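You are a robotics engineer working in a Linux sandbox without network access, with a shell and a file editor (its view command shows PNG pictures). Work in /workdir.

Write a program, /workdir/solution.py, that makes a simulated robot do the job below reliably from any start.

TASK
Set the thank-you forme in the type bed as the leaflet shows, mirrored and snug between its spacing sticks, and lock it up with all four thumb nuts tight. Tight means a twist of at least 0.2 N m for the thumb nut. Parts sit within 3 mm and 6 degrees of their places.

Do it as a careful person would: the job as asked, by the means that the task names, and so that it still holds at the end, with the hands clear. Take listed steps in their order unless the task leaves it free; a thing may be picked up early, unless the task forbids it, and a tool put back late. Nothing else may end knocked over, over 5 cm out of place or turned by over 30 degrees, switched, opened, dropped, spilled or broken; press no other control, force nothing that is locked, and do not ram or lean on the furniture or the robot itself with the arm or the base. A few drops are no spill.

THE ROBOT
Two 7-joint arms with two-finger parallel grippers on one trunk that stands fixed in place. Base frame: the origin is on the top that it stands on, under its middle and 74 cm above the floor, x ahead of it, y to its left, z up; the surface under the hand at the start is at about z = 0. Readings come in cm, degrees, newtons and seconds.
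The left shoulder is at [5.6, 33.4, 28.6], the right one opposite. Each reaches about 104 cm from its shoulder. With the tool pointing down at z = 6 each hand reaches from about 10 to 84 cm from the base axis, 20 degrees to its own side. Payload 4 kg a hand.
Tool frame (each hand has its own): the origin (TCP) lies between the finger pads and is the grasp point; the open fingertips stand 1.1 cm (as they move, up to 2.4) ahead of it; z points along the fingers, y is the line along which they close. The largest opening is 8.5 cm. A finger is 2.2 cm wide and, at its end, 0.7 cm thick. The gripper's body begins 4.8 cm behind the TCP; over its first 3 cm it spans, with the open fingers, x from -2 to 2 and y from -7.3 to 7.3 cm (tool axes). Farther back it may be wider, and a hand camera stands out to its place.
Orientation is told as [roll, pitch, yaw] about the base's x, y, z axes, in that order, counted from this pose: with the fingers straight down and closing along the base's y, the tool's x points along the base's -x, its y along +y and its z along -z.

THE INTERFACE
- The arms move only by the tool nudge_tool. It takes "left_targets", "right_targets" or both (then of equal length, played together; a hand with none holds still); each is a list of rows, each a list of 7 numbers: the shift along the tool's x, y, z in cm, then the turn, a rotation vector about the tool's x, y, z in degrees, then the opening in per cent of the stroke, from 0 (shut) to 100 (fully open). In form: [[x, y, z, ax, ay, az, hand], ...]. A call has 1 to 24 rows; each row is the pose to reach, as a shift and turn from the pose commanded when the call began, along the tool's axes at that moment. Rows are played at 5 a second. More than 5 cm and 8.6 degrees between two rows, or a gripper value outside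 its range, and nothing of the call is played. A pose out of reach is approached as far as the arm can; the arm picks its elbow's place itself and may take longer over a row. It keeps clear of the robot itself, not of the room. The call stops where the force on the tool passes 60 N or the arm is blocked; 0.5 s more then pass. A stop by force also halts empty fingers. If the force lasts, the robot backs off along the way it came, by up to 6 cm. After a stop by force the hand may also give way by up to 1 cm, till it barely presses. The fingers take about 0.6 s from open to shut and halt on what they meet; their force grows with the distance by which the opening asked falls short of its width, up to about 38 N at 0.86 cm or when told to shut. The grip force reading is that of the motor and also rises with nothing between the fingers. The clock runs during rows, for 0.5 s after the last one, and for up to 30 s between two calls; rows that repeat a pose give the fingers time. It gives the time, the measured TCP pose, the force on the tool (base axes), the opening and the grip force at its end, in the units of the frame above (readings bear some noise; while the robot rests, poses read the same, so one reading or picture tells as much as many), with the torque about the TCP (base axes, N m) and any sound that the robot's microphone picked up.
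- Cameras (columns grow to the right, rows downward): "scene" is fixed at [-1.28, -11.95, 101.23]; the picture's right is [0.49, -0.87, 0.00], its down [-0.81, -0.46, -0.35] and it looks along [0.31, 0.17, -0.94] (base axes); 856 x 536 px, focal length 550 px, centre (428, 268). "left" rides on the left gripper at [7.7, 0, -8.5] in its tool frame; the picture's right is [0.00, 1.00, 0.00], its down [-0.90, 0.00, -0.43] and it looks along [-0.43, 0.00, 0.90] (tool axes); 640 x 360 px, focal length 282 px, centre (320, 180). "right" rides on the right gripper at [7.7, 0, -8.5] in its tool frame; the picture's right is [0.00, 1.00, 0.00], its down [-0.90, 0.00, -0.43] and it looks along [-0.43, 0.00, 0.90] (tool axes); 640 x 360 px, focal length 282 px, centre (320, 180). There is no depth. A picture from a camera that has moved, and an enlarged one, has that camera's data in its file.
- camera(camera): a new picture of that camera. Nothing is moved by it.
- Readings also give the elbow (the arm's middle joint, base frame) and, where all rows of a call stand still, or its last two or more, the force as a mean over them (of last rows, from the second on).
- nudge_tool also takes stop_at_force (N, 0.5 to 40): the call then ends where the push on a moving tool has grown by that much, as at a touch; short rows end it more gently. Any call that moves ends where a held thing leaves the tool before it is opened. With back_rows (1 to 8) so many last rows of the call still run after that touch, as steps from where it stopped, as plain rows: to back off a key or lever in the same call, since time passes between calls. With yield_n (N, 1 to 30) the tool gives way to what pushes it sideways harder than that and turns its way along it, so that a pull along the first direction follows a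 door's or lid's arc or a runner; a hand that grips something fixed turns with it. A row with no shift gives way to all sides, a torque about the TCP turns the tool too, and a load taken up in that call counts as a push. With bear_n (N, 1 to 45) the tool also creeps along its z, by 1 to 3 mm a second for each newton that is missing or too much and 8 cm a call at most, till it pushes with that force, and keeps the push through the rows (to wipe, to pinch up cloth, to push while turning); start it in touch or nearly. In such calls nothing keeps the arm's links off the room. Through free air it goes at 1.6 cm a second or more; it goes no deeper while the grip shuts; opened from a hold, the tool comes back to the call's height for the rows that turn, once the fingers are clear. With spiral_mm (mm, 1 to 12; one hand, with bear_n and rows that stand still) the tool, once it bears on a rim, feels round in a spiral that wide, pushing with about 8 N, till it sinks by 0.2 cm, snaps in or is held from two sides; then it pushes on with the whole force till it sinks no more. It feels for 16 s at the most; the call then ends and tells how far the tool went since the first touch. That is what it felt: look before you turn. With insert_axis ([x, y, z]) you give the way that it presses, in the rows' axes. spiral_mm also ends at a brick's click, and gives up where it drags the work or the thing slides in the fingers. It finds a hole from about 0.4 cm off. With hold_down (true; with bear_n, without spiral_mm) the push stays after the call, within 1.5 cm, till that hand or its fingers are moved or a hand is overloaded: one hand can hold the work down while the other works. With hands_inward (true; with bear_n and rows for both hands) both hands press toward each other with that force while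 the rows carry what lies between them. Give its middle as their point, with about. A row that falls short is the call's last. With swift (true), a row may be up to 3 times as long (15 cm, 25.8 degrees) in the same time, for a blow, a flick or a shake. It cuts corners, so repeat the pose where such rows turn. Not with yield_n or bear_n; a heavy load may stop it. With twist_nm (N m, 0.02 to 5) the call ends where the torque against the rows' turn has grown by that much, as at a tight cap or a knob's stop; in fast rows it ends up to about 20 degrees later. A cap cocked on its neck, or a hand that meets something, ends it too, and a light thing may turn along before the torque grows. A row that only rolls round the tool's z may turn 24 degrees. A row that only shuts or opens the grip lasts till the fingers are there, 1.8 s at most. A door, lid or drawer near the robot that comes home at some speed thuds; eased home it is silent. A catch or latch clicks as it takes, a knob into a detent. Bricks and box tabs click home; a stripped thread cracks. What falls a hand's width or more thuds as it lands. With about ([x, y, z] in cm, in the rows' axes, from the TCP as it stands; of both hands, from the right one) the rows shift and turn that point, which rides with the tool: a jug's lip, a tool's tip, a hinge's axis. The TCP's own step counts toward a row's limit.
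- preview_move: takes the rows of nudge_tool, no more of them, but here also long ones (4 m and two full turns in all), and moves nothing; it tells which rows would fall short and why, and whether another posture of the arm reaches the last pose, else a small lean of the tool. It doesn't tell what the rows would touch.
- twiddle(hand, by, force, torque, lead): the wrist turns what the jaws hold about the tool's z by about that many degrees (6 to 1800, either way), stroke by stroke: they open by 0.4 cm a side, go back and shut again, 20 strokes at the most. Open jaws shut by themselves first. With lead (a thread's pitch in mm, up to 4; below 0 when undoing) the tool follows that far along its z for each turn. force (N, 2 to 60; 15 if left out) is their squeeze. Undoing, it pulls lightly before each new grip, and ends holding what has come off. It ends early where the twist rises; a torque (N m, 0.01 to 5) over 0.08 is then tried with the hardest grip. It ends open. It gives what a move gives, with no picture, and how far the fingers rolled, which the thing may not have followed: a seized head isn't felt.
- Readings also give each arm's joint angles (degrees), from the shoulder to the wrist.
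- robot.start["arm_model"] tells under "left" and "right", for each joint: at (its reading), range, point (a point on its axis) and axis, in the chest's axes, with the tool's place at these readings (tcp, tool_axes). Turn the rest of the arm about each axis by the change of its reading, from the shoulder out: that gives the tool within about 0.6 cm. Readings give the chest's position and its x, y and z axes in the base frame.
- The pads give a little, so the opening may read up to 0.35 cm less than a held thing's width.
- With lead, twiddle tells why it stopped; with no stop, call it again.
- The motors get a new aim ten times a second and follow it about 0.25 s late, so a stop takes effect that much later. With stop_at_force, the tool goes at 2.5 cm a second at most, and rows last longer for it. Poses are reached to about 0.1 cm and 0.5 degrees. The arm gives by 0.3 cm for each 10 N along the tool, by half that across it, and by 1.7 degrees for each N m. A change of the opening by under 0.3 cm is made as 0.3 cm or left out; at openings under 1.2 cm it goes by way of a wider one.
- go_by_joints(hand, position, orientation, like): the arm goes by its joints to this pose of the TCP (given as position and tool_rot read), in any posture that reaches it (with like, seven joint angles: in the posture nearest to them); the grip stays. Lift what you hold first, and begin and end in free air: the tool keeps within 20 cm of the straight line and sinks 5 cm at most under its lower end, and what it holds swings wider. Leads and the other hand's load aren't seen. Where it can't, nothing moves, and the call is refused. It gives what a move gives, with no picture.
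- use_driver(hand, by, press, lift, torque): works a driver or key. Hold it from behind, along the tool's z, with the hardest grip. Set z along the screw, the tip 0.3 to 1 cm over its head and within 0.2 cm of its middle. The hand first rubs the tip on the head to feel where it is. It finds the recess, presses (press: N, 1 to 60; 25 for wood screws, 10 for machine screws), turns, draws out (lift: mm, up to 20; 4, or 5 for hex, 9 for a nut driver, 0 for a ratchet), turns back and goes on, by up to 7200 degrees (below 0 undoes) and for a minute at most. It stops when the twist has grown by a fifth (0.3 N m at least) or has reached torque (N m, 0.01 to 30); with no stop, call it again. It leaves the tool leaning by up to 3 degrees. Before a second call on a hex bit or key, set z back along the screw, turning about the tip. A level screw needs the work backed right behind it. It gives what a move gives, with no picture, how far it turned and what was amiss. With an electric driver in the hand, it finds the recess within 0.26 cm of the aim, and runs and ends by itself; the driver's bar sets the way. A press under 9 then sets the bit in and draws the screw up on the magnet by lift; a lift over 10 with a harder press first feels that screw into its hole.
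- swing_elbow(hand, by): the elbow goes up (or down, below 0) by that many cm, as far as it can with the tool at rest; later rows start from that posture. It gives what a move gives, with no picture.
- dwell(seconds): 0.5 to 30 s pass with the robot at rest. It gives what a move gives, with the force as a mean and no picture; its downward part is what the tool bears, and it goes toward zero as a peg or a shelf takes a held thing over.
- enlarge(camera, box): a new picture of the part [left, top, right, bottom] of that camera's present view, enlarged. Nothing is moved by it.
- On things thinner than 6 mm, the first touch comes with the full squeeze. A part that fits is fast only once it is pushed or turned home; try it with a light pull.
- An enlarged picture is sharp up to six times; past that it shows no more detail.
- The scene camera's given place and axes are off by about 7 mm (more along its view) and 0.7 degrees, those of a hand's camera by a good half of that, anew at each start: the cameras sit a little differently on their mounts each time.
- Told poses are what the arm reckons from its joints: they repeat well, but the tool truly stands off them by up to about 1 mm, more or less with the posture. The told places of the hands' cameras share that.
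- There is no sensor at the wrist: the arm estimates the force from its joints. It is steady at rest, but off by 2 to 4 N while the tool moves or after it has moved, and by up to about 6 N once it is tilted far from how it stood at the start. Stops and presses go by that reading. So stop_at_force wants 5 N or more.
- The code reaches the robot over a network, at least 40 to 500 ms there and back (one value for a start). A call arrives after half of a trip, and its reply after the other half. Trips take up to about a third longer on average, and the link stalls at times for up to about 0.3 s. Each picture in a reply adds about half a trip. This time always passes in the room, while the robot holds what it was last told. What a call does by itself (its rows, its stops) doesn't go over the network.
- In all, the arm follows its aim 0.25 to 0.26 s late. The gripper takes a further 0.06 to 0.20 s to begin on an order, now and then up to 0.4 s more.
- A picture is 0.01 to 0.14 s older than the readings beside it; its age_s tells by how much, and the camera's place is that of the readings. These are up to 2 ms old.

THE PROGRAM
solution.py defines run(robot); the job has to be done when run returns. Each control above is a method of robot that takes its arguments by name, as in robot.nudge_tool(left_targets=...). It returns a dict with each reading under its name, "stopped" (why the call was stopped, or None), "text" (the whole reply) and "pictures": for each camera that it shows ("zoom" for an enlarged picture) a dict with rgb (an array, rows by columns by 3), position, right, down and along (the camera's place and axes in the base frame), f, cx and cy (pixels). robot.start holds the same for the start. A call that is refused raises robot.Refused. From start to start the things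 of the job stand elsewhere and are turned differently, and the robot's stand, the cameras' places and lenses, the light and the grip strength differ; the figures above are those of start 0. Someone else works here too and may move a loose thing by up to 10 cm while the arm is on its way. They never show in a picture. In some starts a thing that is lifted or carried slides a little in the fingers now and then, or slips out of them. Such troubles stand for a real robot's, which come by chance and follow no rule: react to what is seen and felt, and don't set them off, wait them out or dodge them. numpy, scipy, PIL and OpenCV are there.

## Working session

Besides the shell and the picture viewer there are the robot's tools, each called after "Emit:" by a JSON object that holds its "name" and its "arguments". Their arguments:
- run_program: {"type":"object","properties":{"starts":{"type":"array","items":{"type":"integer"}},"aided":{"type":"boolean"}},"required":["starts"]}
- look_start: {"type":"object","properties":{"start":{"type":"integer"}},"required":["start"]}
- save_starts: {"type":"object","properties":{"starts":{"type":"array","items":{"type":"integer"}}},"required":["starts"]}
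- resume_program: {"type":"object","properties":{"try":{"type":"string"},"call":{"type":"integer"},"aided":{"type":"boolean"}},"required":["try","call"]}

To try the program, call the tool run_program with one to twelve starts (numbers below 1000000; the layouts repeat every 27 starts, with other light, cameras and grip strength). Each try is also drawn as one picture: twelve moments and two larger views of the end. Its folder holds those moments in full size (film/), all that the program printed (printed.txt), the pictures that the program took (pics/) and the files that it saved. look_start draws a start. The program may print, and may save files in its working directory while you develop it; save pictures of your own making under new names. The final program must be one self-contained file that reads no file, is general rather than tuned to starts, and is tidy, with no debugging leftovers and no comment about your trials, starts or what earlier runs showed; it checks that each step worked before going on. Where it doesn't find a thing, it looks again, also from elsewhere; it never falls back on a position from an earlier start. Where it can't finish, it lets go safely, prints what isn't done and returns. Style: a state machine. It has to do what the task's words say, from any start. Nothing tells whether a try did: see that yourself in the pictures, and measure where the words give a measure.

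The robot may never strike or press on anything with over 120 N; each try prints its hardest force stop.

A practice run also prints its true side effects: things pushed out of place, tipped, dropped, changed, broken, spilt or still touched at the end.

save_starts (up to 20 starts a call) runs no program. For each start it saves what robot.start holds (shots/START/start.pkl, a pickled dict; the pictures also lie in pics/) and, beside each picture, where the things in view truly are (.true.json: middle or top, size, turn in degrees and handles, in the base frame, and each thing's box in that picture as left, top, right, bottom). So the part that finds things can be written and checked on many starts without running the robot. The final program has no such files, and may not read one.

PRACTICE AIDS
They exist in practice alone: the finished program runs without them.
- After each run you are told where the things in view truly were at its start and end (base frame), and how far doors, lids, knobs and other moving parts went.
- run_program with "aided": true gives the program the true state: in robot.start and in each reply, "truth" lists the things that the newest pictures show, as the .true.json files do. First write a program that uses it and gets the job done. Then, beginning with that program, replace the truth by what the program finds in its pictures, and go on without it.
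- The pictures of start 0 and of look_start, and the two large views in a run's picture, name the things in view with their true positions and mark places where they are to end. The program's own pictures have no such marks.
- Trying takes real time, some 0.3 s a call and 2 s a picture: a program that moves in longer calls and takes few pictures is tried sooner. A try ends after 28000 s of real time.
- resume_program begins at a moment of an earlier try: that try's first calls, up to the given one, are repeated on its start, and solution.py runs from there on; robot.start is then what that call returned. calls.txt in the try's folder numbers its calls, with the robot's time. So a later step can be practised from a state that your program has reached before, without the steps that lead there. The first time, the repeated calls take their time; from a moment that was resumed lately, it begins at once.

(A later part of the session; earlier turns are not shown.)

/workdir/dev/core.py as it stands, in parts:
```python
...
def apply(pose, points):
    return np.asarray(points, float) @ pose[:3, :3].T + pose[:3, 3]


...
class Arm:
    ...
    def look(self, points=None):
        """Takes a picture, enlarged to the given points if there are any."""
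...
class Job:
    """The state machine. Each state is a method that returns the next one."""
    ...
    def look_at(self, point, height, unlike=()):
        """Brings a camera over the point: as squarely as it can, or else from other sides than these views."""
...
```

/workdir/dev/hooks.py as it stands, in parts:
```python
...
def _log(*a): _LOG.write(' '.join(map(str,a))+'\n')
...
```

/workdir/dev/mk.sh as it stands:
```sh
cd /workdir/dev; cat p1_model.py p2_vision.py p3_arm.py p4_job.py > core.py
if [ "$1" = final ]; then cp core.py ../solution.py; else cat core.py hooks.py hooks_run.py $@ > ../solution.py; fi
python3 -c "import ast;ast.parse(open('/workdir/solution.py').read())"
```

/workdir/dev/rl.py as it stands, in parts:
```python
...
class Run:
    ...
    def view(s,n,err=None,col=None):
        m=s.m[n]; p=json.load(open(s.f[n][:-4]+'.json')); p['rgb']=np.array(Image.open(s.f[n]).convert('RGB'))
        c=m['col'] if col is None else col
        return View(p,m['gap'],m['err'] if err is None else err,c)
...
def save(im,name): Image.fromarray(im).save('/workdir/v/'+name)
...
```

```bash
cd /workdir/dev; sed -n 451,900p p4_job.py
```

```text
                or self.plan(thing, carrying_grips(thing, LARGE_LEANS, (0, -1, 1)), goals(), self.put_down))

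    def plan_drag(self, thing):
        """The move that draws the thing along under the fingertips, to where it can be gripped."""
        def suits(goal):
            way = [apply(pose, thing.shape.body) for pose in np.linspace(thing.pose, goal, 10)[1:]]
            return (all(box_distance(np.add(way, (0, 0, 0.3)), pose, size).min() > rounding
                        for pose, size, rounding in obstacles)
                    and self.plan(Thing(thing.shape, goal), carrying_grips(thing), [goal], None))

        obstacles = self.rig.obstacles + [(*box, 0) for box in self.boxes(thing.pose, 20)]
        goals = (shift(*step) @ thing.pose for length in (9, 4, 13) for step in circle(length, corners=12))
        return self.plan(thing, touches(thing), filter(suits, goals), self.drag)

    def plan_levelling(self, thing):
        """The move that presses down the high side of a thing that hangs aslant, as a bar cocked on its studs."""
        rise = 2 * (settled(thing).foot - thing.foot)
        return self.plan(thing, touches(thing), [raised(thing.pose, -rise)], self.drag) if rise > 0.3 else None

    def plan_approach(self, thing):
        """The next move of the thing toward its slot."""
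        if not settled(thing).upright:
            onward = self.plan_righting
        else:
            onward = self.plan_fitting if thing.shape in (BAR, NUT) else self.plan_entry
        return onward(thing) or self.plan_aside(thing, onward) or self.plan_drag(thing) or self.plan_levelling(thing)

    # ---- handling

    def let_go(self):
        arm = self.arm
        self.thing.pose = self.transfer.goal
        arm.set_fingers(max(arm.gap, self.transfer.grip.width) + 2 * SLACK)
        arm.line(raised(arm.pose, 0.8), raised(arm.pose, 2.2), raised(arm.pose, CLEAR_HEIGHT))

    def pusher(self, slot, x, y, z, yaw):
        """The tool's pose with the shut fingertips at a place in a stick's slot."""
        return self.bed @ slot.pose @ shift(x, y, z + fingertip(0) - 0.25) @ turn(z=yaw) @ DOWN

    def reach_over(self, slot):
        """Brings a hand over a stick's slot. Returns its turn against the slot."""
        self.arm, tool = self.handiest((arm, self.pusher(slot, 4, 1, 0, yaw))
                                       for arm in self.rig.arms for yaw in (0, 180)
                                       if all(works_at(arm, self.pusher(slot, x, 2, 0, yaw)) for x in (0, 9)))
        self.arm.opening = STROKE
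        yaw = heading(-(inv(self.bed) @ tool)[:, 0])
        self.arm.travel(self.pusher(slot, 0, 1, CLEAR_HEIGHT, yaw))
        self.look_at_bed()
        return yaw

    def push_home(self, slot, offset, yaw):
        """Pushes a stick up to the line above it and along to the side fence, where the fingers have room."""
        arm = self.arm
        end, side = STICK.size[:2] / 2 + 1.12
        x, y = np.maximum(offset, 0) + 0.55
        arm.set_fingers(0)
        for start, stop in (((0, side + y), (0, side - SNUG)), ((end + x, 0.7), (end - SNUG, 0.7))):
            start, stop = (self.pusher(slot, *place, 0, yaw) for place in (start, stop))
            if hand_room(start, 0, 0, self.boxes(start)) > 0:
                if arm.line(raised(start, 3.5)) or arm.feel(start):
                    raise Trouble("the fingers met something on their way down")
                if arm.feel(stop, stop, stop, start, step=0.3):
                    arm.line(start)
                arm.line(raised(start, 3.5))
        arm.line(self.pusher(slot, 0, 0, CLEAR_HEIGHT, yaw), step=3)
        arm.set_fingers(STROKE)

    def thread_on(self):
        """Lowers the held part over the tips of its studs."""
        arm, shape, grip = self.arm, self.thing.shape, self.transfer.grip
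        goal = self.placed(self.slot)
        if shape is NUT:
            goal.pose = goal.pose @ turn(z=heading((inv(goal.pose) @ arm.pose @ grip.held)[:, 0]))
        touch = raised(grip.tool(goal.pose), STUD_Z - goal.foot)
        arm.feel(raised(touch, 0.35))
        arm.feel(raised(touch, -0.55), step=0.15)
        if arm.pose[2, 3] > touch[2, 3] - 0.3:
            arm.feel_round()
        if arm.pose[2, 3] > touch[2, 3] - 0.3 or apart(arm.pose, touch) > 0.5:
            raise Trouble(f"the {shape.name} did not go onto its stud")

    def reach_round_nut(self):
        """Lowers the open fingers round the nut on its stud, with room to turn it. Returns the tool's pose."""
        loose = Thing(NUT, raised(self.bed @ self.slot.pose, THREAD))
        ways = product(self.rig.arms, [grip.tool(loose.pose) for grip in grips(loose, [0.3])])
        arm, tool = self.handiest((arm, tool) for arm, tool in ways if arm.reaches(tool @ turn(z=LAST_PULL)))
        self.arm, arm.opening = arm, NUT.size[0] + 1
        arm.travel(raised(tool, CLEAR_HEIGHT))
        place = inv(self.bed) @ tool
        self.look_at_bed()
        tool = self.bed @ place
        if arm.line(raised(tool, 2)) or arm.feel(tool):
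            raise Trouble("the fingers met something on their way down")
        return tool

    def leave_nut(self):
        self.arm.line(raised(self.arm.pose, 2.5))
        self.arm.opening = STROKE
        self.arm.line(raised(self.arm.pose, CLEAR_HEIGHT - 2.5))

    # ---- states

    def find_bed(self):
        for arm in self.rig.arms:
            self.bed = find_bed(arm.look())
            if self.bed is not None:
                return self.find_leaflet
        for bearing, arm in product((25, 0, 50), self.rig.arms):
            for yaw in (60, 100):
                arm.fly(shift(*arm.shoulder[:2], 34) @ turn(z=-arm.side * bearing) @ shift(30)
                        @ turn(z=-arm.side * (yaw - bearing / 2)) @ turn(y=-12) @ DOWN)
                self.bed = find_bed(arm.look())
                if self.bed is not None:
                    return self.find_leaflet
        raise Trouble("the bed is not to be seen")

    def find_leaflet(self):
        """Locates the leaflet with the scene camera, and once more with the arms out of its view."""
        for _ in range(2):
            view = View(self.rig.call("camera", camera="scene")["pictures"]["scene"])
            self.leaflet = find_leaflet(view, self.bed)
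            self.rig.learn_room(self.bed, *self.leaflet)
            for arm in self.rig.arms:
                arm.park()
        return self.calibrate

    def calibrate(self):
        """Finds how each camera sits on its mount, and how it sees the table, from views of the bed."""
        for self.arm in self.rig.arms[::-1]:
            arm, middle = self.arm, apply(self.bed, BED_MIDDLE)
            facing = shift(*middle) @ turn(z=heading(middle - arm.shoulder))
            rolls = np.array([-135, -80, -25, 25, 80, 135]) * (1 if arm.roll < 0 else -1)
            views = []
            for roll, aside, height in zip(rolls, (8, -8, 8, -8, 8, -8), (20, 10, 20, 10, 10, 20)):
                poses = [facing @ turn(y=-lean) @ turn(z=180 + roll) @ shift(2, y, height) @ DOWN
                         for lean in (0, 8, -8, 16, -16) for y in (aside, -aside, 0)]
                pose = next(filter(arm.reaches, poses), None)
                if pose is not None:
                    arm.travel(pose)
                    views.append(arm.look(apply(self.bed, BED_MIDDLE + 1.1 * BED.corners)))
            x, quality = fit_edges(
                BED, views, lambda x, view: inv(view.pose @ motion(x[6:])) @ self.bed @ motion(x),
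                (2, 2, 0.01, 0.02, 0.02, 5, 0.4, 0.4, 0.6, 0.4, 0.4, 0.4), 1.5)
            if len(views) < 3 or quality < GOOD_FIT:
                raise Trouble("the cameras could not be calibrated on the bed")
            self.bed = self.bed @ motion(x * (1, 1, 0, 0, 0, 1, *[0] * 6))
            arm.mount_error = arm.mount_error @ motion(x[6:])
            rim = apply(self.bed, BED_MIDDLE + (BED.edges[:, 0] - BED_MIDDLE) * (1.25, 1.25, 0))
            colours = np.vstack([sample(view.log_colour, view.project(rim)[None])[0][view.shows(rim)]
                                 for view in views])
            arm.table_colour = np.median(colours - colours[:, 1:2], axis=0)
        self.rig.learn_room(self.bed, *self.leaflet)
        return self.find_case

    def find_case(self):
        """Locates the type case, and reads the sorts in it."""
        for spot in [SURVEY[0], *circle(8, SURVEY[0], corners=4), *SURVEY[1:]]:
            self.remember(self.scan(apply(self.bed, (*spot, 0)), 34, 24, False)[1])
            if self.case:
                self.remember(self.scan(self.case.pose[:3, 3], 34, 16, True)[1])
                break
        return self.survey

    def survey(self):
        """Notes where the other parts lie."""
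        for spot in SURVEY[1:]:
            self.remember(self.scan(apply(self.bed, (*spot, 0)), 34, 30, False)[1])
        return self.next_step

    def next_step(self):
        """Turns to the first step of the leaflet that is not done."""
        self.thing = None
        self.slot = next((slot for slot in self.slots if not slot.done), self.slots[-1])
        if any(slot.doubted for slot in self.slots) and not any(self.in_bed(thing.pose) for thing in self.things):
            return self.inspect
        self.slot.tries += 1
        if self.slot.done or self.slot.tries > MOST_TRIES:
            return self.finish
        return self.spin_down if self.slot.filled else self.choose

    def choose(self):
        """Settles on the part to move for the present slot, and on its move."""
        slot, goal = self.slot, self.bed @ self.slot.pose
        candidates = sorted((thing for thing in self.things if thing.shape is slot.shape),
                            key=lambda thing: apart(thing.pose, goal) - 20 * self.in_bed(thing.pose, 2))
        for self.thing in candidates:
            if self.sits_in(slot, self.thing):
                return self.accept
        for self.thing in self.things:
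            if self.in_bed(self.thing.pose, 1) and (self.jammed or self.thing.shape is not slot.shape):
                self.transfer = self.plan_aside(self.thing)
                if self.transfer:
                    return self.approach
        if self.jammed:
            return self.tamp
        self.thing = None
        for self.thing in candidates:
            ready = self.before_slot(self.thing)
            if ready or slot.shape.name == "O":
                self.thing.pose = goal @ motion(deviation(slot.shape, self.thing.pose, goal))
            if ready and slot.shape is STICK:
                return self.push_stick
            self.transfer = ready and self.plan_fitting(self.thing) or self.plan_approach(self.thing)
            if self.transfer:
                return self.approach
        fellows = [thing for thing in self.things if thing.shape.kind == slot.shape.kind]
        return self.lose(slot.shape, (self.thing or next(iter(fellows), self.placed(slot))).pose)

    def search(self):
        """Looks for a missing part: where it was lost, then over the case and the whole table."""
        shape, place = self.missing
        if self.in_bed(shift(*place), 3):
            self.overlook_bed()
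        aside = apply(turn(z=140 * self.slot.tries), (5, 0, 0))
        spots = [place] + [apply(self.bed, (*spot, 0)) + aside for spot in SURVEY + [BED_MIDDLE[:2]]]
        if shape.kind == "sort" and self.case:
            spots += [apply(self.case.pose, (*quarter, 0)) for quarter in rectangle(*CASE.size[:2] / 2)]
        for spot in sorted(spots, key=lambda spot: norm(spot - place)):
            view, seen = self.scan(spot, 30, 18 if shape.kind == "sort" else 25, shape.kind == "sort")
            fresh = [thing for thing in seen[::-1] if thing.shape is shape and self.is_new(thing)]
            self.remember(thing for thing in seen if thing not in fresh and (thing.shape.glyph or self.is_new(thing)))
            patches = view.blobs(shape.kind, 2, self.known(shape.kind) + fresh) if view else []
            strays = [pose for pose, length, _ in patches
                      if 0.4 * shape.size.max() < length < shape.size.max() + 4 and self.on_table(pose)]
            for pose in [thing.pose for thing in fresh] + sorted(strays, key=lambda pose: norm(pose[:3, 3] - spot)):
                if self.lacks(shape):
                    with suppress(Trouble):
                        self.remember(filter(None, [self.examine(shape, pose)]))
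            if not self.lacks(shape):
                return self.next_step
        self.slot.tries += 3
        return self.next_step

    def approach(self):
        """Brings the hand over the thing and takes a last close look at it."""
        thing, grip = self.thing, self.transfer.grip
        arm = self.arm = self.transfer.arm
        arm.opening = self.transfer.opening
        tool = grip.taking(thing.pose)
        self.slot.failed_grips.append(tool)
        arm.travel(raised(tool, CLEAR_HEIGHT))
        self.slot.failed_grips.pop()
        if self.in_bed(thing.pose):
            self.look_at_bed()
        arm.line(raised(tool, HOVER_HEIGHT))
        seen = self.see_again(arm.look(thing.surroundings()), thing)
        if seen:
            change, thing.pose = between(thing.pose, seen.pose), seen.pose
            if norm(change[:3]) < 0.5 and norm(change[3:]) < 5:
                return self.drag if self.transfer.finish == self.drag else self.pick
        arm.line(raised(tool, CLEAR_HEIGHT))
        return self.next_step if seen else self.lose(thing.shape, thing.pose)

    def pick(self):
        """Grips the thing."""
        arm, thing, grip = self.arm, self.thing, self.transfer.grip
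        tool = grip.taking(thing.pose)
        self.slot.failed_grips.append(tool)
        if arm.feel(raised(tool, 2.2), tool):
            raise Trouble("the fingers met something on their way down")
        arm.set_fingers(0)
        if abs(arm.gap - grip.width) > (0.35 if thing.upright and not grip.cant else 0.6):
            arm.set_fingers(self.transfer.opening)
            raise Trouble(f"the fingers did not close squarely on the {thing.shape.name}")
        self.slot.failed_grips.pop()
        grip.held = shift(*between(arm.pose, tool)[:3] * (1, 0, 1)) @ grip.held
        return self.slide_sort if self.transfer.finish == self.slide_sort else self.carry

    def carry(self):
        """Takes the thing over its goal, clear of all that stands on the way."""
        arm, shape, grip = self.arm, self.thing.shape, self.transfer.grip
        here, goal = Thing(shape, arm.pose @ grip.held), Thing(shape, self.transfer.goal)
        arm.load = apply(grip.held, shape.corners)
        stopped = arm.line(raised(arm.pose, max(0, CARRY_HEIGHT - here.foot)), step=1.2)
        if stopped:
            raise Trouble(stopped)
        arm.travel(raised(grip.tool(goal.pose), CARRY_HEIGHT - goal.foot), step=2.5)
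        self.measure_hold()
        if self.in_bed(goal.pose):
            place = inv(self.bed) @ goal.pose
            self.look_at_bed()
            self.transfer.goal = self.bed @ place
        return self.transfer.finish

    def put_down(self):
        self.arm.feel(raised(self.transfer.grip.tool(self.transfer.goal), -0.06))
        self.let_go()
        return self.next_step

    def drag(self):
        """Moves the thing toward its goal under the shut fingertips, and has it looked for there."""
        start, end = (raised(self.transfer.grip.tool(pose), -0.25) for pose in (self.thing.pose, self.transfer.goal))
        self.arm.set_fingers(0)
        self.arm.line(raised(start, 1))
        self.arm.line(start, start, end, step=1, stop_at_force=3 * TOUCH)
        self.arm.line(raised(self.arm.pose, 3))
        self.arm.set_fingers(STROKE)
        self.arm.line(raised(self.arm.pose, CLEAR_HEIGHT - 3))
        return self.lose(self.thing.shape, self.transfer.goal)

    def slide_sort(self):
        """Sets the sort against its neighbour and the stick above its line, with a light push."""
        goal = self.transfer.goal = self.bed @ self.slot.pose
        ahead = between(goal, self.thing.pose)[1]
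        way = [self.thing.pose @ shift(z=0.12), goal @ shift(0.25, ahead, 0.12), goal @ shift(0.25, 0.1, 0.08),
               goal @ shift(-SNUG, 0.05, 0.06), goal @ shift(-SNUG, -SNUG, 0.05), goal @ shift(-SNUG / 2, -SNUG / 2)]
        self.arm.feel(*map(self.transfer.grip.tool, way))
        self.let_go()
        return self.check

    def push_stick(self):
        """Pushes the stick that lies before its slot into it."""
        yaw = self.reach_over(self.slot)
        seen = self.see_again(self.arm.look(self.thing.surroundings()), self.thing)
        if seen is None or not self.before_slot(seen):
            return self.lose(STICK, self.thing.pose)
        self.push_home(self.slot, deviation(STICK, seen.pose, self.bed @ self.slot.pose)[:2], yaw)
        return self.check

    def tamp(self):
        """Closes the forme up at each stick, after a lock bar has found no room beside it."""
        self.thing, self.jammed = None, False
        for slot in self.slots:
            if slot.shape is STICK and slot.filled:
                self.push_home(slot, (0.35, 0.6), self.reach_over(slot))
        self.doubt_forme()
        return self.next_step

    def lay_bar(self):
        """Threads the bar onto its studs as far as the fingers have room, and lets it slide home."""
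        arm = self.arm
        self.thread_on()
        arm.feel(raised(arm.pose, self.transfer.grip.tool(self.transfer.goal)[2, 3] - arm.pose[2, 3]), step=0.2)
        self.transfer.goal = self.bed @ self.slot.pose
        self.let_go()
        return self.check

    def start_nut(self):
        """Sets the nut on its stud, down to where the thread begins."""
        self.thread_on()
        self.let_go()
        return self.check

    def spin_down(self):
        """Spins the nut down its thread until it is seated on the bar."""
        tool = self.reach_round_nut()
        arm = self.arm
        for _ in range(5):
            report = self.rig.call("twiddle", hand=arm.name, by=1800, lead=1, torque=SEATED)["stopped"] or ""
            arm.opening = arm.gap
            if report:
                break
            arm.feel(shift(*tool[:3, 3]) @ turn(z=heading(-arm.pose[:, 0])) @ DOWN)
        self.slot.seated = "torque asked" in report
        self.leave_nut()
        return self.tighten

    def tighten(self):
        """Gives the nut a last, slow pull with the hardest grip."""
        tool = self.reach_round_nut()
        arm = self.arm
        try:
            arm.set_fingers(0)
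            if arm.holding:
                stopped = arm.play([tool @ turn(z=angle + 3) for angle in range(0, LAST_PULL, 3)], twist_nm=TIGHT)
                self.slot.tight = "torque grew" in stopped if stopped else self.slot.seated
        finally:
            arm.set_fingers(NUT.size[0] + 1)
        self.leave_nut()
        return self.check

    def sees_placed(self, slot):
        """Whether a picture from where the hand is shows the slot's part in its place."""
        goal = self.placed(slot)
        view = self.arm.look(goal.surroundings())
        view.hide(self.higher_than(goal))
        if slot.shape is NUT:
            seen = best_fit(NUT, [goal.pose, raised(goal.pose, THREAD)], [view], (0.04, 0.04, 0.5, 0.1, 0.1, 1), 0.3)
            slot.tight = slot.tight and seen.pose[2, 3] < goal.pose[2, 3] + THREAD / 2
        else:
            seen = fit(slot.shape, goal.pose, [view], reach=0.3)
        return seen.quality > FAIR_FIT and self.sits_in(slot, seen)

    def check(self):
        """Sees whether the part sits in its slot."""
        slot = self.slot
        if self.look_at_bed() and self.sees_placed(slot):
            return self.accept
        self.overlook_bed()
        if self.sees_placed(slot):
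            return self.accept
        slot.filled = slot.tight = False
        self.jammed = slot.shape is BAR
        return self.lose(slot.shape, self.bed @ slot.pose)

    def accept(self):
        """Books the part as placed. The forme is looked over when it is complete, and again at the end."""
        self.slot.filled, self.jammed = True, False
        self.things = [thing for thing in self.things if thing is not self.thing]
        if self.slot.shape in (STICK, NUT) and all(slot.done for slot in self.slots if slot.shape is self.slot.shape):
            self.doubt_forme()
        return self.next_step

    def inspect(self):
        """Looks from above whether the bed and the parts in doubt are still in their places."""
        self.overlook_bed()
        for slot in self.slots:
            doubted, slot.doubted = slot.doubted, False
            if doubted and not self.sees_placed(slot):
                slot.filled = False
                return self.lose(slot.shape, self.bed @ slot.pose)
        return self.next_step

    def recover(self):
        """Puts back what the hand still holds, or else frees the hand and has the part looked for."""
        arm = self.arm
        self.rig.call("dwell", seconds=1)
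        if arm.holding:
            goals = (goal for goal in chain([self.thing.pose], self.free_spots(self.thing))
                     if works_at(arm, self.transfer.grip.tool(goal)))
            self.transfer.goal, self.transfer.finish = next(goals, self.thing.pose), self.put_down
            return self.carry
        place = arm.pose if arm.opening == 0 or self.thing is None else self.thing.pose
        arm.line(raised(arm.pose, max(0, 12 - arm.pose[2, 3])))
        arm.set_fingers(STROKE)
        if self.slot is None:
            return self.find_bed
        if self.in_bed(place, 6):
            self.doubt_forme()
        return self.lose(self.thing.shape, place) if self.thing else self.next_step

    def finish(self):
        """Sets down what is still held and takes both hands away, open."""
        if self.arm.holding:
            self.arm.feel(raised(self.arm.pose, -CARRY_HEIGHT - 1))
            self.let_go()
        for arm in (self.arm, self.arm.other):
            if not arm.parked:
                arm.line(raised(arm.pose, max(0, 12 - arm.pose[2, 3])))
                arm.opening = STROKE
                arm.park()
        return None


def run(robot):
    Job(robot).run()
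```

```bash
cd /workdir/dev; cat hooks.py hooks_run.py; cat dry.py dry.sh; cat rl.py
```

```text
# ================= development harness =================
import time as _time, pickle as _pickle, traceback as _tb
_LOG=open('log.txt','w',buffering=1); _VIEWS=[]; _N=[0]; _TRUTH=[None]; _HELD=[None]; _STATE=['']; _SNAP={}
def _log(*a): _LOG.write(' '.join(map(str,a))+'\n')
def _p(T): return '(%.2f %.2f %.2f y%.1f t%.1f)'%(*T[:3,3],heading(T[:,0]),np.degrees(np.arccos(np.clip(abs(T[2,2]),0,1))))
_call=Rig.call
def _call2(self,control,**a):
    t=_time.time(); _N[0]+=1
    try: r=_call(self,control,**a)
    except Trouble as e: _N[0]-=1; _log('   refused',e); raise
    if r.get('truth'): _TRUTH[0]=r['truth']
    h=a.get('hand') or a.get('camera') or ('left' if 'left_targets' in a else 'right')
    if 'left_position' in r:
        _log('   #%d %s %s n%d'%(_N[0],control[:5],h[0],len(a.get(h+'_targets',[]))),{k:v for k,v in a.items() if 'targets' not in k and k!='hand'} or '',*[str(r[h+'_'+k]).replace(' ','') for k in('position','tool_rot','wrist_force','finger_gap',*(('moment','gripper_force') if _STATE[0]=='tighten' else ()))],'q',np.round(r[h+'_joint angles']).astype(int)[[2,3,5,6]],'t%.0f'%r['clock'],(r['stopped'] or '')[:90],{k:v for k,v in r.items() if not k.startswith(('left','right','chest','truth','text','pictures','stopped','clock'))} or '')
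        arm=self.arms[h=='right']
        if arm.opening==0 and _TRUTH[0] and _JOB[0].thing is not None and _STATE[0] not in('push_stick','tamp','drag'):
            if _STATE[0]=='pick' and arm.holding:
                c=_JOB[0].thing.pose[:3,3]; ds=[norm(c-u['centre']) for u in _TRUTH[0]]; k=int(np.argmin(ds)); _HELD[0]=_TRUTH[0][k]['name'] if ds[k]<1.2 else None
            us=[u for u in r.get('truth') or [] if u['name']==_HELD[0]]
            if us:
                u=min(us,key=lambda u:norm(u['centre']-arm.pose[:3,3])); _log('    H',apply(inv(arm.pose),u['centre']).round(2).tolist(),'tilt',u['tilt'],'at',u['centre'],'F',r[h+'_gripper_force'])
    return r
Rig.call=_call2
_look=Arm.look
def _look2(self,points=None):
    v=_look(self,points); v.n=_N[0]
    _VIEWS.append(dict(n=_N[0],arm=self.name,gap=self.gap,err=self.mount_error,col=v.table_colour,tool=self.pose,truth=_TRUTH[0],bed=_JOB[0].bed)); _log('   #%d look'%_N[0],self.name,'f%.0f'%v.f)
    return v
Arm.look=_look2
_JOB=[None]
def _cmp(t):
    if not _TRUTH[0]: return ''
    b=min(_TRUTH[0],key=lambda u:norm(np.array(u['centre'])-t.pose[:3,3]))
    d=t.pose[:3,3]-b['centre']
    return '' if norm(d)>2 else '~%s d(%.2f %.2f %.2f) y%.0f tilt%d'%(b['name'].replace('letter ','')[:7],*d,wrap(heading(t.pose[:,0])-b['yaw']-180),b['tilt'])
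def _t(t): return '%s %s q%.2f %s'%(t.shape.name,_p(t.pose),t.quality,_cmp(t))
_ex=Job.examine
def _ex2(self,shape,pose):
    r=_ex(self,shape,pose); _log(' examined',r and (_t(r),r.pose[2,:3].round(2))); return r
Job.examine=_ex2
_T0=_time.time(); _EXAM=[]; _INJECT=[0]; _SKIP=[False]
def print(*a): _log('PRINT',*a)
def _snapshot(j,name):
    L=lambda a:None if a is None else np.asarray(a).tolist()
    return dict(state=name,bed=L(j.bed),case=j.case and L(j.case.pose),arm=j.arm.name,arms=[(a.opening,a.parked,L(a.mount_error),L(a.table_colour)) for a in j.rig.arms],
        slots=[(bool(s.filled),bool(s.tight),bool(s.doubted)) for s in j.slots],slot=j.slot and j.slots.index(j.slot),things=[(t.shape.name,L(t.pose)) for t in j.things],
        missing=j.missing and (j.missing[0].name,L(j.missing[1])),jammed=bool(j.jammed),leaflet=(L(j.leaflet[0]),float(j.leaflet[1])))
def _restore(j,s,look=True):
    A=lambda a:None if a is None else np.array(a)
    SH={x.name:x for x in [*SORTS.values(),STICK,BAR,NUT]}
    j.bed=A(s['bed']); j.case=s['case'] and Thing(CASE,A(s['case'])); j.arm=j.rig.arms[s['arm']=='right']
    j.leaflet=(A(s['leaflet'][0]),s['leaflet'][1]); j.rig.learn_room(j.bed,*j.leaflet)
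    for a,(o,p,m,c) in zip(j.rig.arms,s['arms']): a.opening,a.parked,a.mount_error,a.table_colour=o,p,A(m),A(c)
    for x,v in zip(j.slots,s['slots']): x.filled,x.tight,x.doubted=v
    j.slot=None if s['slot'] is None else j.slots[s['slot']]; j.things=[Thing(SH[n],A(p)) for n,p in s['things']]
    j.missing=s['missing'] and (SH[s['missing'][0]],A(s['missing'][1])); j.jammed=s['jammed']
    def first():
        for spot in SURVEY[1:4]: j.scan(apply(j.bed,(*spot,0)),34,30,False)
        del j.find_bed
        return getattr(j,s['state'])
    j.find_bed=first
_RESUME=None
def _dump():
    _pickle.dump(_VIEWS,open('views.pkl','wb')); _pickle.dump(_SNAP,open('snap.pkl','wb')); _pickle.dump(_EXAM,open('exam.pkl','wb'))
_carry=Job.carry; _DROPPED=set(); _RNG=[None]
def _carry2(self):
    rng=_RNG[0]
    if self.slot not in _DROPPED and self.in_bed(self.transfer.goal):
        _DROPPED.add(self.slot)
        if rng.random()<_INJECT[0]:
            arm,shape,grip=self.arm,self.thing.shape,self.transfer.grip; goal=Thing(shape,self.transfer.goal)
            arm.load=apply(grip.held,shape.corners); arm.line(raised(arm.pose,CARRY_HEIGHT-self.thing.foot),step=1.2)
            way=arm.route(raised(grip.tool(goal.pose),CARRY_HEIGHT-goal.foot)); poses=[p for a,b in zip(way,way[1:]) for p in arm.sweep(a,b,2.5)]
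            u=min(1,rng.uniform(0,1.15)); arm.play(poses[:max(1,int(u*len(poses)))])
            tumble=rng.random()<0.5 and shape is not BAR and not self.in_bed(arm.pose,3)
            if tumble:
                for a in (50,-50,40,-40):
                    p=raised(arm.pose@(turn(x=a) if shape is STICK else turn(y=a)),1.5)
                    if arm.reaches(p,2): arm.fly(p); break
            arm.set_fingers(grip.width+1.2); self.rig.call('dwell',seconds=0.5); arm.set_fingers(0)
            _log('INJECTED',self.slot.label,'u%.2f'%u,'tumble',tumble,'bed',(inv(self.bed)@arm.pose)[:2,3].round(1))
            raise Trouble('injected drop')
    return _carry(self)
Job.carry=_carry2
_tighten=Job.spin_down
def _tighten2(self):
    if not _SKIP[0]: return _tighten(self)
    self.slot.tight=True
    return self.accept
Job.spin_down=_tighten2
def _wrap(name):
    f=getattr(Job,name)
    def g(self,*a,**k):
        _log('STATE',name,self.slot.label if self.slot else '','#%d real %.0f'%(_N[0],_time.time()-_T0))
        _STATE[0]=name
        if name in('choose','search','survey','inspect'): _SNAP[_N[0]]=_snapshot(self,name)
        if name=='accept': _dump()
        if _time.time()-_T0>_LIMIT: raise RuntimeError('development time limit')
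        r=f(self,*a,**k)
        if name=='calibrate':
            _log(' leaflet',_p(self.leaflet[0]),self.leaflet[1]); _log(' bed',_p(self.bed),*[(between(np.eye(4),a.mount_error).round(2).tolist(),a.table_colour.round(2)) for a in self.rig.arms])
        if name in('survey','search'):
            _log(' case',self.case and _p(self.case.pose),'found',sorted(t.shape.name[-5:] for t in self.things))
            for t in self.things:
                if name=='survey' or t.shape is self.missing[0]: _log('  thing',_t(t))
        if name=='choose' and r==self.approach:
            t=self.transfer; _log(' plan',self.thing.shape.name,t.arm.name,t.finish.__name__,'cost %.0f w%.1f open %.1f'%(t.grip.cost,t.grip.width,t.opening),_p(t.grip.taking(self.thing.pose)),'->',_p(t.goal),'lean',_p(t.grip.tool(t.goal))[-6:])
        return r
    g.__name__=name; setattr(Job,name,g)
_LIMIT=4200
for _n in 'find_bed find_leaflet calibrate find_case survey choose search approach pick carry put_down drag slide_sort push_stick tamp lay_bar start_nut spin_down tighten check accept inspect recover finish'.split():
    _wrap(_n)
_fe=fit_edges
def fit_edges(shape,views,lp,spread,reach):
    import sys
    x,q=_fe(shape,views,lp,spread,reach); f=sys._getframe(1); names=[]
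    while f and len(names)<5: names.append(f.f_code.co_name); f=f.f_back
    who=[n for n in names if n in('measure_hold','calibrate','look_at_bed','sees_placed')]
    if who and not (who[0]=='look_at_bed' and reach>1 and q<0.6): _log('  fit',who[0],shape.name,np.round(x,2).tolist(),'q%.2f'%q)
    return x,q
_sa=Job.see_again
def _sa2(self,view,thing):
    r=_sa(self,view,thing); _log(' seen',r and _t(r)); return r
Job.see_again=_sa2
_mh=Job.measure_hold
def _mh2(self):
    _mh(self); _log(' hold',_t(Thing(self.thing.shape,self.arm.pose@self.transfer.grip.held)))
Job.measure_hold=_mh2
def _wrap_sil(name):
    f=getattr(Silhouettes,name)
    def g(self,pose):
        t0=_time.time(); r=f(self,pose); j=_JOB[0]
        _log(' silhouette',name,[v.n for v in self.views],'from',_p(pose),'->',_t(r),'up',r.pose[2,:3].round(2),'%.0fs'%(_time.time()-t0))
        _EXAM.append(dict(how=name,shape=self.shape.name,pose=pose,views=[v.n for v in self.views],known=[(t.shape.name,t.pose) for t in j.known()],supports=self.supports,result=r.pose,q=r.quality,truth=_TRUTH[0]))
        return r
    setattr(Silhouettes,name,g)
_wrap_sil('near'); _wrap_sil('anywhere')
def _setup(robot): pass
def run(robot):
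    job=_JOB[0]=Job(robot)
    _RNG[0]=np.random.default_rng(int(abs(sum(robot.start['left_position']))*100)+int(_T0)//3600)
    _setup(robot)
    if _RESUME: _restore(job,_RESUME)
    try: job.run()
    except Exception: _log(_tb.format_exc())
    if job.bed is not None: _log('BED',job.bed[0,3],job.bed[1,3],heading(job.bed[:,0]))
    _log('END real %.0f'%(_time.time()-_T0))
    _dump()
from core import *
import core,pickle,sys,time
LAY=pickle.load(open('lay.pkl','rb')); SH={x.name:x for x in [*SORTS.values(),STICK,BAR,NUT]}
class Fake:
    class Refused(Exception): pass
    def __init__(s,k):
        s.start=pickle.load(open('/workdir/shots/%d/start.pkl'%k,'rb')); s.start.pop('pictures'); s.r=dict(s.start); s.rows=0; s.minc=99; s.minup=9
    def nudge_tool(s,**a):
        h='left' if 'left_targets' in a else 'right'; arm=s.job.rig.arms[h=='right']; P=arm.pose; last=P; roll=arm.roll
        for row in a[h+'_targets']:
            p=P@motion(row); w=between(last,p); last=p; s.rows+=1
            if norm(w[:3])>5 or norm(w[3:])>8.6: raise s.Refused('row too long %s'%w.round(1))
            st=arm.stance(p); roll+=wrap(st[5]-roll); c=arm.clearance(p); s.at=s.rows if c<s.minc else s.at; s.minc=min(s.minc,c); s.upat=s.rows if links(st)[0][0]/42<s.minup else s.upat; s.minup=min(s.minup,links(st)[0][0]/42)
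            if abs(roll)>175: print('   ROLL',roll)
        r=s.r=dict(s.r); r[h+'_position']=p[:3,3]; r[h+'_tool_rot']=Rotation.from_matrix((p@inv(DOWN))[:3,:3]).as_euler('xyz',degrees=True)
        r[h+'_joint angles']=[0]*6+[-arm.side*roll]; r[h+'_elbow']=arm.shoulder+apply(turn(z=st[0]),links(st)[0]); r['stopped']=None
        r[h+'_finger_gap']=row[6]*.085 or (s.job.transfer.grip.width if s.hold else 0)
        return r
    def swing_elbow(s,**a): return s.r
    def dwell(s,**a): return s.r
    def twiddle(s,**a): return dict(s.r,stopped='torque asked')
class FV:
    def __init__(s,pose=None): s.pose=pose
    def mask(s,k): return np.ones((9,9),np.uint8)
    def project(s,p): return np.full((len(p),2),4.)
def make(k):
    f=Fake(k); j=f.job=Job(f); bed,case,T=LAY[k]; f.hold=True
    if bed is None: bed=shift(*case[:2,3])@turn(z=45)@shift(-36,-5)
    j.bed=bed; j.case=Thing(CASE,case); j.leaflet=(find_leaflet(View(pickle.load(open('/workdir/shots/%d/start.pkl'%k,'rb'))['pictures']['scene']),bed)[0]@shift(-20*(k==12)),1); j.rig.learn_room(j.bed,*j.leaflet)
    j.things=[Thing(SH[n],p.copy()) for n,p in T if abs(p[1,3])<70 and not(n=='thumb nut' and p[1,3]>40)]; j.survey_views=[FV()]
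    for a in j.rig.arms: a.look=lambda p=None,a=a:FV(a.pose@CAMERA)
    j.look_at_bed=lambda r=0:True; j.see_again=lambda v,t:Thing(t.shape,t.pose); j.measure_hold=lambda:None; j.sees_placed=lambda s:True
    return f,j
def drive(f,j,until=lambda:False):
    st=j.next_step; ev=[]
    while st and not until():
        if st==j.search and j.thing and j.transfer and j.transfer.finish==j.drag:
            ev.append('DRAG%s'%j.transfer.goal[:2,3].round()); j.things.append(Thing(j.thing.shape,j.transfer.goal)); j.transfer=None; st=j.next_step
        if st==j.search:
            if j.thing: ev.append('NOPLAN %s %s'%(j.slot.label,j.thing.pose[:3,3].round()))
            j.slot.filled=j.slot.tight=True; st=j.next_step
        if st==j.approach:
            t=j.transfer; lean=np.degrees(np.arccos(min(1,-t.grip.taking(j.thing.pose)[2,2]))); l2=np.degrees(np.arccos(min(1,-t.grip.tool(t.goal)[2,2])))
            if not j.in_bed(t.goal) or lean>1 or t.opening-t.grip.width<1.3 and t.finish!=j.slide_sort: ev.append('%s:%s%d%s%s'%(j.thing.shape.name[-3:],t.arm.name[0],round(lean),'' if j.in_bed(t.goal) else '>%d'%round(l2),'' if t.opening-t.grip.width>1.3 else '(%.1f)'%(t.opening-t.grip.width)))
        try: st=st()
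        except Trouble as e: ev.append('TROUBLE %s %s %s'%(st.__name__,j.slot.label,e)); break
    return ev
if __name__=='__main__':
  for k in map(int,sys.argv[1:]):
    t0=time.time(); f,j=make(k); ev=[]; n=[]
    for a in j.rig.arms: a.park()
    def fe(sh,views,*a): n.append(len(views)); raise StopIteration
    for arm in j.rig.arms[::-1]:
        core.fit_edges=fe; A=j.rig.arms
        class L(list):
            def __getitem__(s,i): return [arm] if isinstance(i,slice) else list.__getitem__(s,i)
        j.rig.arms=L(A)
        try: j.calibrate()
        except StopIteration: pass
        j.rig.arms=A; core.fit_edges=fit_edges
    for sp in SURVEY:
        try: j.look_at(apply(j.bed,(*sp,0)),34)
        except Trouble as e: ev.append('survey %s %s'%(apply(j.bed,(*sp,0))[:2].round(),str(e)[:12]))
    ev+=drive(f,j)
    print(k,n,'rows',f.rows,'minc %.1f@%d up %.2f@%d t%.0f'%(f.minc,f.at,f.minup,f.upat,time.time()-t0),'park',[a.pose[:2,3].round().tolist() for a in j.rig.arms][1],*ev,flush=True)
export OMP_NUM_THREADS=1 OPENBLAS_NUM_THREADS=1; python3 ${1:-dry.py} 0 1 2 3 4 5 6 7 8 9 > /tmp/a.txt 2>&1 & python3 ${1:-dry.py} 10 11 12 13 14 15 16 17 18 19 > /tmp/b.txt 2>&1; wait; cat /tmp/a.txt /tmp/b.txt
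import glob,json,pickle,numpy as np,cv2,os
from PIL import Image
from core import *
from mont import mont
class Run:
    def __init__(s,n,st='*'):
        s.dir=glob.glob('/workdir/runs/%03d_start%s'%(n,st))[0]
        s.meta=pickle.load(open(s.dir+'/views.pkl','rb'))
        fs=sorted((f for f in glob.glob(s.dir+'/pics/*.png') if '/000_' not in f and 'scene' not in f),key=lambda f:int(os.path.basename(f).split('_')[0]))
        s.f={m['n']:f for m,f in zip(s.meta,fs)}; s.m={m['n']:m for m in s.meta}
    def view(s,n,err=None,col=None):
        m=s.m[n]; p=json.load(open(s.f[n][:-4]+'.json')); p['rgb']=np.array(Image.open(s.f[n]).convert('RGB'))
        c=m['col'] if col is None else col
        return View(p,m['gap'],m['err'] if err is None else err,c)
def draw(view,items,scale=1,img=None):
    im=cv2.resize(view.rgb.astype(np.uint8) if img is None else img,None,fx=scale,fy=scale,interpolation=cv2.INTER_CUBIC)
    for shape,pose,*c in items:
        local=inv(view.pose)@pose
        points, along, face, other_face, outward, contrast = shape.edges.transpose(1, 0, 2)
        sight = inv(local)[:3, 3] - points
        shown = ((sight * face).sum(1) > 0) != ((sight * other_face).sum(1) > 0)
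        for u,v in (view.pixels(apply(local,points[shown]))+0.5)*scale-0.5:
            if 0<=u<im.shape[1] and 0<=v<im.shape[0]: im[int(round(v))%im.shape[0],int(round(u))%im.shape[1]]=c[0] if c else (0,255,0)
    return im
def save(im,name): Image.fromarray(im).save('/workdir/v/'+name)
def marks(view,shape,pose,reach,scale=4,margin=25):
    local=inv(view.pose)@pose
    pts,found,normal,real,_=find_edges(shape,view,local,reach)
    px=view.pixels(apply(local,pts)); lo=np.maximum(px.min(0)-margin,0).astype(int); hi=(px.max(0)+margin).astype(int)
    im=cv2.resize(view.rgb[lo[1]:hi[1],lo[0]:hi[0]].astype(np.uint8),None,fx=scale,fy=scale,interpolation=cv2.INTER_CUBIC)
    P=lambda p:tuple(np.round((p-lo+.5)*scale-.5).astype(int).tolist())
    for p,f,ok in zip(px,found,real):
        cv2.circle(im,P(p),1,(0,255,0),-1); cv2.circle(im,P(f),2,(0,255,255) if ok else (255,0,255),1)
    return im
```

```bash
cd /workdir/dev; cat > x7.py <<'EOF'

def _fc(self):
    for x in (25,8,-9):
        try:
            self.look_at(apply(self.bed,(x,-8,4)),34); v=self.arm.look(); _log(' leafview',v.n)
        except Trouble as e: _log(' leafview none',e)
    return None
Job.find_case=_fc
EOF
sh mk.sh x7.py
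```

```text
(no output)
```

Emit:
{"name": "run_program", "arguments": {"starts": [4,35,46], "aided": true}}

```text
start 4: the program ran to its end; ended at 94 s after 54 calls; force stops 0; side effects: none; picture: runs/023_start4/film.png
truly, at the start (base frame, cm): spacing stick middle [19.2, -20.8, 0.7], turned -83.0 degrees; letter t type middle [28.6, 28.6, 1.7], turned -91.0 degrees; letter h type middle [35.9, 40.4, 1.7], turned 89.0 degrees; letter n type middle [21.7, 34.7, 1.7], turned -91.0 degrees; letter k type middle [35.5, 22.4, 1.7], turned 87.0 degrees; spacing stick middle [24.7, -23.0, 0.7], turned -81.0 degrees; heart ornament middle [28.9, 40.6, 1.7], turned -95.0 degrees; letter y type middle [35.7, 34.4, 1.7], turned -91.0 degrees; letter o type middle [21.6, 28.7, 1.7], turned -89.0 degrees; letter u type middle [28.5, 22.6, 1.7], turned 89.0 degrees; heart ornament middle [21.9, 40.7, 1.7], turned 93.0 degrees; spacing stick middle [32.7, -19.3, 0.7], turned 124.0 degrees; lock bar middle [9.0, -18.1, 0.7], turned -106.0 degrees; lock bar middle [55.0, -38.8, 0.7], turned 8.0 degrees; thumb nut middle [31.4, -41.4, 0.8], turned -98.0 degrees; thumb nut middle [16.3, -32.1, 0.8], turned -120.0 degrees
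truly, at the end (base frame, cm): spacing stick middle [19.2, -20.8, 0.7], turned -83.0 degrees; letter t type middle [28.6, 28.6, 1.7], turned -91.0 degrees; letter h type middle [35.9, 40.4, 1.7], turned 89.0 degrees; letter n type middle [21.7, 34.7, 1.7], turned -91.0 degrees; letter k type middle [35.5, 22.4, 1.7], turned 87.0 degrees; spacing stick middle [24.7, -23.0, 0.7], turned -81.0 degrees; heart ornament middle [28.9, 40.6, 1.7], turned -95.0 degrees; letter y type middle [35.7, 34.4, 1.7], turned -91.0 degrees; letter o type middle [21.6, 28.7, 1.7], turned -89.0 degrees; letter u type middle [28.5, 22.6, 1.7], turned 89.0 degrees; heart ornament middle [21.9, 40.7, 1.7], turned 93.0 degrees; spacing stick middle [32.7, -19.3, 0.7], turned 124.0 degrees; lock bar middle [9.0, -18.1, 0.7], turned -106.0 degrees; lock bar middle [55.0, -38.8, 0.7], turned 8.0 degrees; thumb nut middle [31.4, -41.4, 0.8], turned -98.0 degrees; thumb nut middle [16.3, -32.1, 0.8], turned -120.0 degrees

start 35: the program ran to its end; ended at 93 s after 53 calls; force stops 0; side effects: none; picture: runs/023_start35/film.png
truly, at the start (base frame, cm): spacing stick middle [12.7, -12.0, 0.7], turned -97.0 degrees; letter t type middle [35.4, 28.0, 1.7], turned -70.0 degrees; letter h type middle [37.9, 41.6, 1.7], turned 110.0 degrees; letter a type middle [30.8, 19.9, 1.7], turned -67.0 degrees; letter n type middle [26.8, 31.2, 1.7], turned -70.0 degrees; letter k type middle [44.0, 24.7, 1.7], turned 108.0 degrees; spacing stick middle [23.3, -19.4, 0.7], turned -83.0 degrees; heart ornament middle [31.3, 39.3, 1.7], turned -74.0 degrees; letter y type middle [39.9, 36.0, 1.7], turned -70.0 degrees; letter o type middle [28.8, 25.6, 1.7], turned -68.0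 degrees; letter u type middle [37.4, 22.3, 1.7], turned 110.0 degrees; heart ornament middle [24.7, 36.9, 1.7], turned 114.0 degrees; spacing stick middle [28.1, -25.3, 0.7], turned -80.0 degrees; lock bar middle [37.9, -18.8, 0.7], turned -131.0 degrees; lock bar middle [0.0, -15.4, 0.7], turned 119.0 degrees; thumb nut middle [22.3, -36.3, 0.8], turned -52.0 degrees
truly, at the end (base frame, cm): spacing stick middle [12.7, -12.0, 0.7], turned -97.0 degrees; letter t type middle [35.4, 28.0, 1.7], turned -70.0 degrees; letter h type middle [37.9, 41.6, 1.7], turned 110.0 degrees; letter a type middle [30.8, 19.9, 1.7], turned -67.0 degrees; letter n type middle [26.8, 31.2, 1.7], turned -70.0 degrees; letter k type middle [44.0, 24.7, 1.7], turned 108.0 degrees; spacing stick middle [23.3, -19.4, 0.7], turned -83.0 degrees; heart ornament middle [31.3, 39.3, 1.7], turned -74.0 degrees; letter y type middle [39.9, 36.0, 1.7], turned -70.0 degrees; letter o type middle [28.8, 25.6, 1.7], turned -68.0 degrees; letter u type middle [37.4, 22.3, 1.7], turned 110.0 degrees; heart ornament middle [24.7, 36.9, 1.7], turned 114.0 degrees; spacing stick middle [28.1, -25.3, 0.7], turned -80.0 degrees; lock bar middle [37.9, -18.8, 0.7], turned -131.0 degrees; lock bar middle [0.0, -15.4, 0.7], turned 119.0 degrees; thumb nut middle [22.3, -36.3, 0.8], turned -52.0 degrees

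start 46: the program ran to its end; ended at 112 s after 52 calls; force stops 0; side effects: none; picture: runs/023_start46/film.png
truly, at the start (base frame, cm): spacing stick middle [15.4, -11.9, 0.7], turned -85.0 degrees; letter t type middle [35.3, 31.3, 1.7], turned -71.0 degrees; letter h type middle [38.1, 44.9, 1.7], turned 109.0 degrees; letter a type middle [30.6, 23.4, 1.7], turned -68.0 degrees; letter n type middle [26.8, 34.7, 1.7], turned -71.0 degrees; letter k type middle [43.9, 27.8, 1.7], turned 107.0 degrees; spacing stick middle [23.3, -13.0, 0.7], turned -118.0 degrees; heart ornament middle [31.5, 42.6, 1.7], turned -75.0 degrees; letter y type middle [40.0, 39.2, 1.7], turned -71.0 degrees; letter o type middle [28.7, 29.0, 1.7], turned -69.0 degrees; letter u type middle [37.2, 25.6, 1.7], turned 109.0 degrees; heart ornament middle [24.9, 40.4, 1.7], turned 113.0 degrees; spacing stick middle [30.6, -22.5, 0.7], turned -96.0 degrees; lock bar middle [51.2, -15.0, 0.7], turned 39.0 degrees; lock bar middle [58.5, -26.5, 0.7], turned -179.0 degrees; thumb nut middle [18.0, -26.2, 0.8], turned 108.0 degrees
truly, at the end (base frame, cm): spacing stick middle [15.4, -11.9, 0.7], turned -85.0 degrees; letter t type middle [35.3, 31.3, 1.7], turned -71.0 degrees; letter h type middle [38.1, 44.9, 1.7], turned 109.0 degrees; letter a type middle [30.6, 23.4, 1.7], turned -68.0 degrees; letter n type middle [26.8, 34.7, 1.7], turned -71.0 degrees; letter k type middle [43.9, 27.8, 1.7], turned 107.0 degrees; spacing stick middle [23.3, -13.0, 0.7], turned -118.0 degrees; heart ornament middle [31.5, 42.6, 1.7], turned -75.0 degrees; letter y type middle [40.0, 39.2, 1.7], turned -71.0 degrees; letter o type middle [28.7, 29.0, 1.7],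 turned -69.0 degrees; letter u type middle [37.2, 25.6, 1.7], turned 109.0 degrees; heart ornament middle [24.9, 40.4, 1.7], turned 113.0 degrees; spacing stick middle [30.6, -22.5, 0.7], turned -96.0 degrees; lock bar middle [51.2, -15.0, 0.7], turned 39.0 degrees; lock bar middle [58.5, -26.5, 0.7], turned -179.0 degrees; thumb nut middle [18.0, -26.2, 0.8], turned 108.0 degrees
```

```bash
cd /workdir/dev; for s in 4 35 46; do grep -E "leafview|leaflet|PRINT|Error" ../runs/023_start$s/log.txt; done; cat mont.py
cat > l1.py <<'EOF'
from rl import *
ims=[]
for s in (4,35,46):
    r=Run(23,s); ns=[int(l.split()[1]) for l in open(r.dir+'/log.txt') if l.startswith(' leafview') and 'none' not in l]
    row=[r.view(n).rgb.astype(np.uint8) for n in ns]
    while len(row)<3: row.append(row[0]*0)
    ims.append(np.hstack(row))
save(np.vstack(ims),'a.png')
EOF
python3 l1.py
```

```text
STATE find_leaflet  #6 real 8
 leaflet (10.30 -10.20 0.00 y-2.0 t30.0) 0.542173
 leafview 50
 leafview 52
 leafview 54
PRINT Not done: spacing stick 1, T in line 1, H in line 1, A in line 1, N in line 1, K in line 1, spacing stick 2, heart in line 2, Y in line 2, O in line 2, U in line 2, heart in line 2, spacing stick 3, side lock bar, foot lock bar, thumb nut 1, thumb nut 2, thumb nut 3, thumb nut 4.
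STATE find_leaflet  #6 real 8
 leaflet (23.60 -13.20 0.00 y6.0 t30.0) 0.47813156
 leafview 49
 leafview 51
 leafview 53
PRINT Not done: spacing stick 1, T in line 1, H in line 1, A in line 1, N in line 1, K in line 1, spacing stick 2, heart in line 2, Y in line 2, O in line 2, U in line 2, heart in line 2, spacing stick 3, side lock bar, foot lock bar, thumb nut 1, thumb nut 2, thumb nut 3, thumb nut 4.
STATE find_leaflet  #6 real 9
 leaflet (29.90 -10.80 0.00 y8.0 t30.0) 0.54918593
 leafview 48
 leafview 50
 leafview 52
PRINT Not done: spacing stick 1, T in line 1, H in line 1, A in line 1, N in line 1, K in line 1, spacing stick 2, heart in line 2, Y in line 2, O in line 2, U in line 2, heart in line 2, spacing stick 3, side lock bar, foot lock bar, thumb nut 1, thumb nut 2, thumb nut 3, thumb nut 4.
import sys
from PIL import Image
def mont(files,out,cols=2,rot=False,scale=1):
    ims=[Image.open(f).convert('RGB') if isinstance(f,str) else Image.fromarray(f) for f in files]
    if rot: ims=[i.rotate(180) for i in ims]
    w=max(i.width for i in ims);h=max(i.height for i in ims)
    W=Image.new('RGB',(w*cols,h*((len(ims)+cols-1)//cols)))
    for k,i in enumerate(ims): W.paste(i,((k%cols)*w,(k//cols)*h))
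    if scale!=1: W=W.resize((int(W.width*scale),int(W.height*scale)),Image.LANCZOS)
    W.save(out,quality=90)
if __name__=='__main__':
    mont(sys.argv[4:],sys.argv[1],int(sys.argv[2]),scale=float(sys.argv[3]))
```

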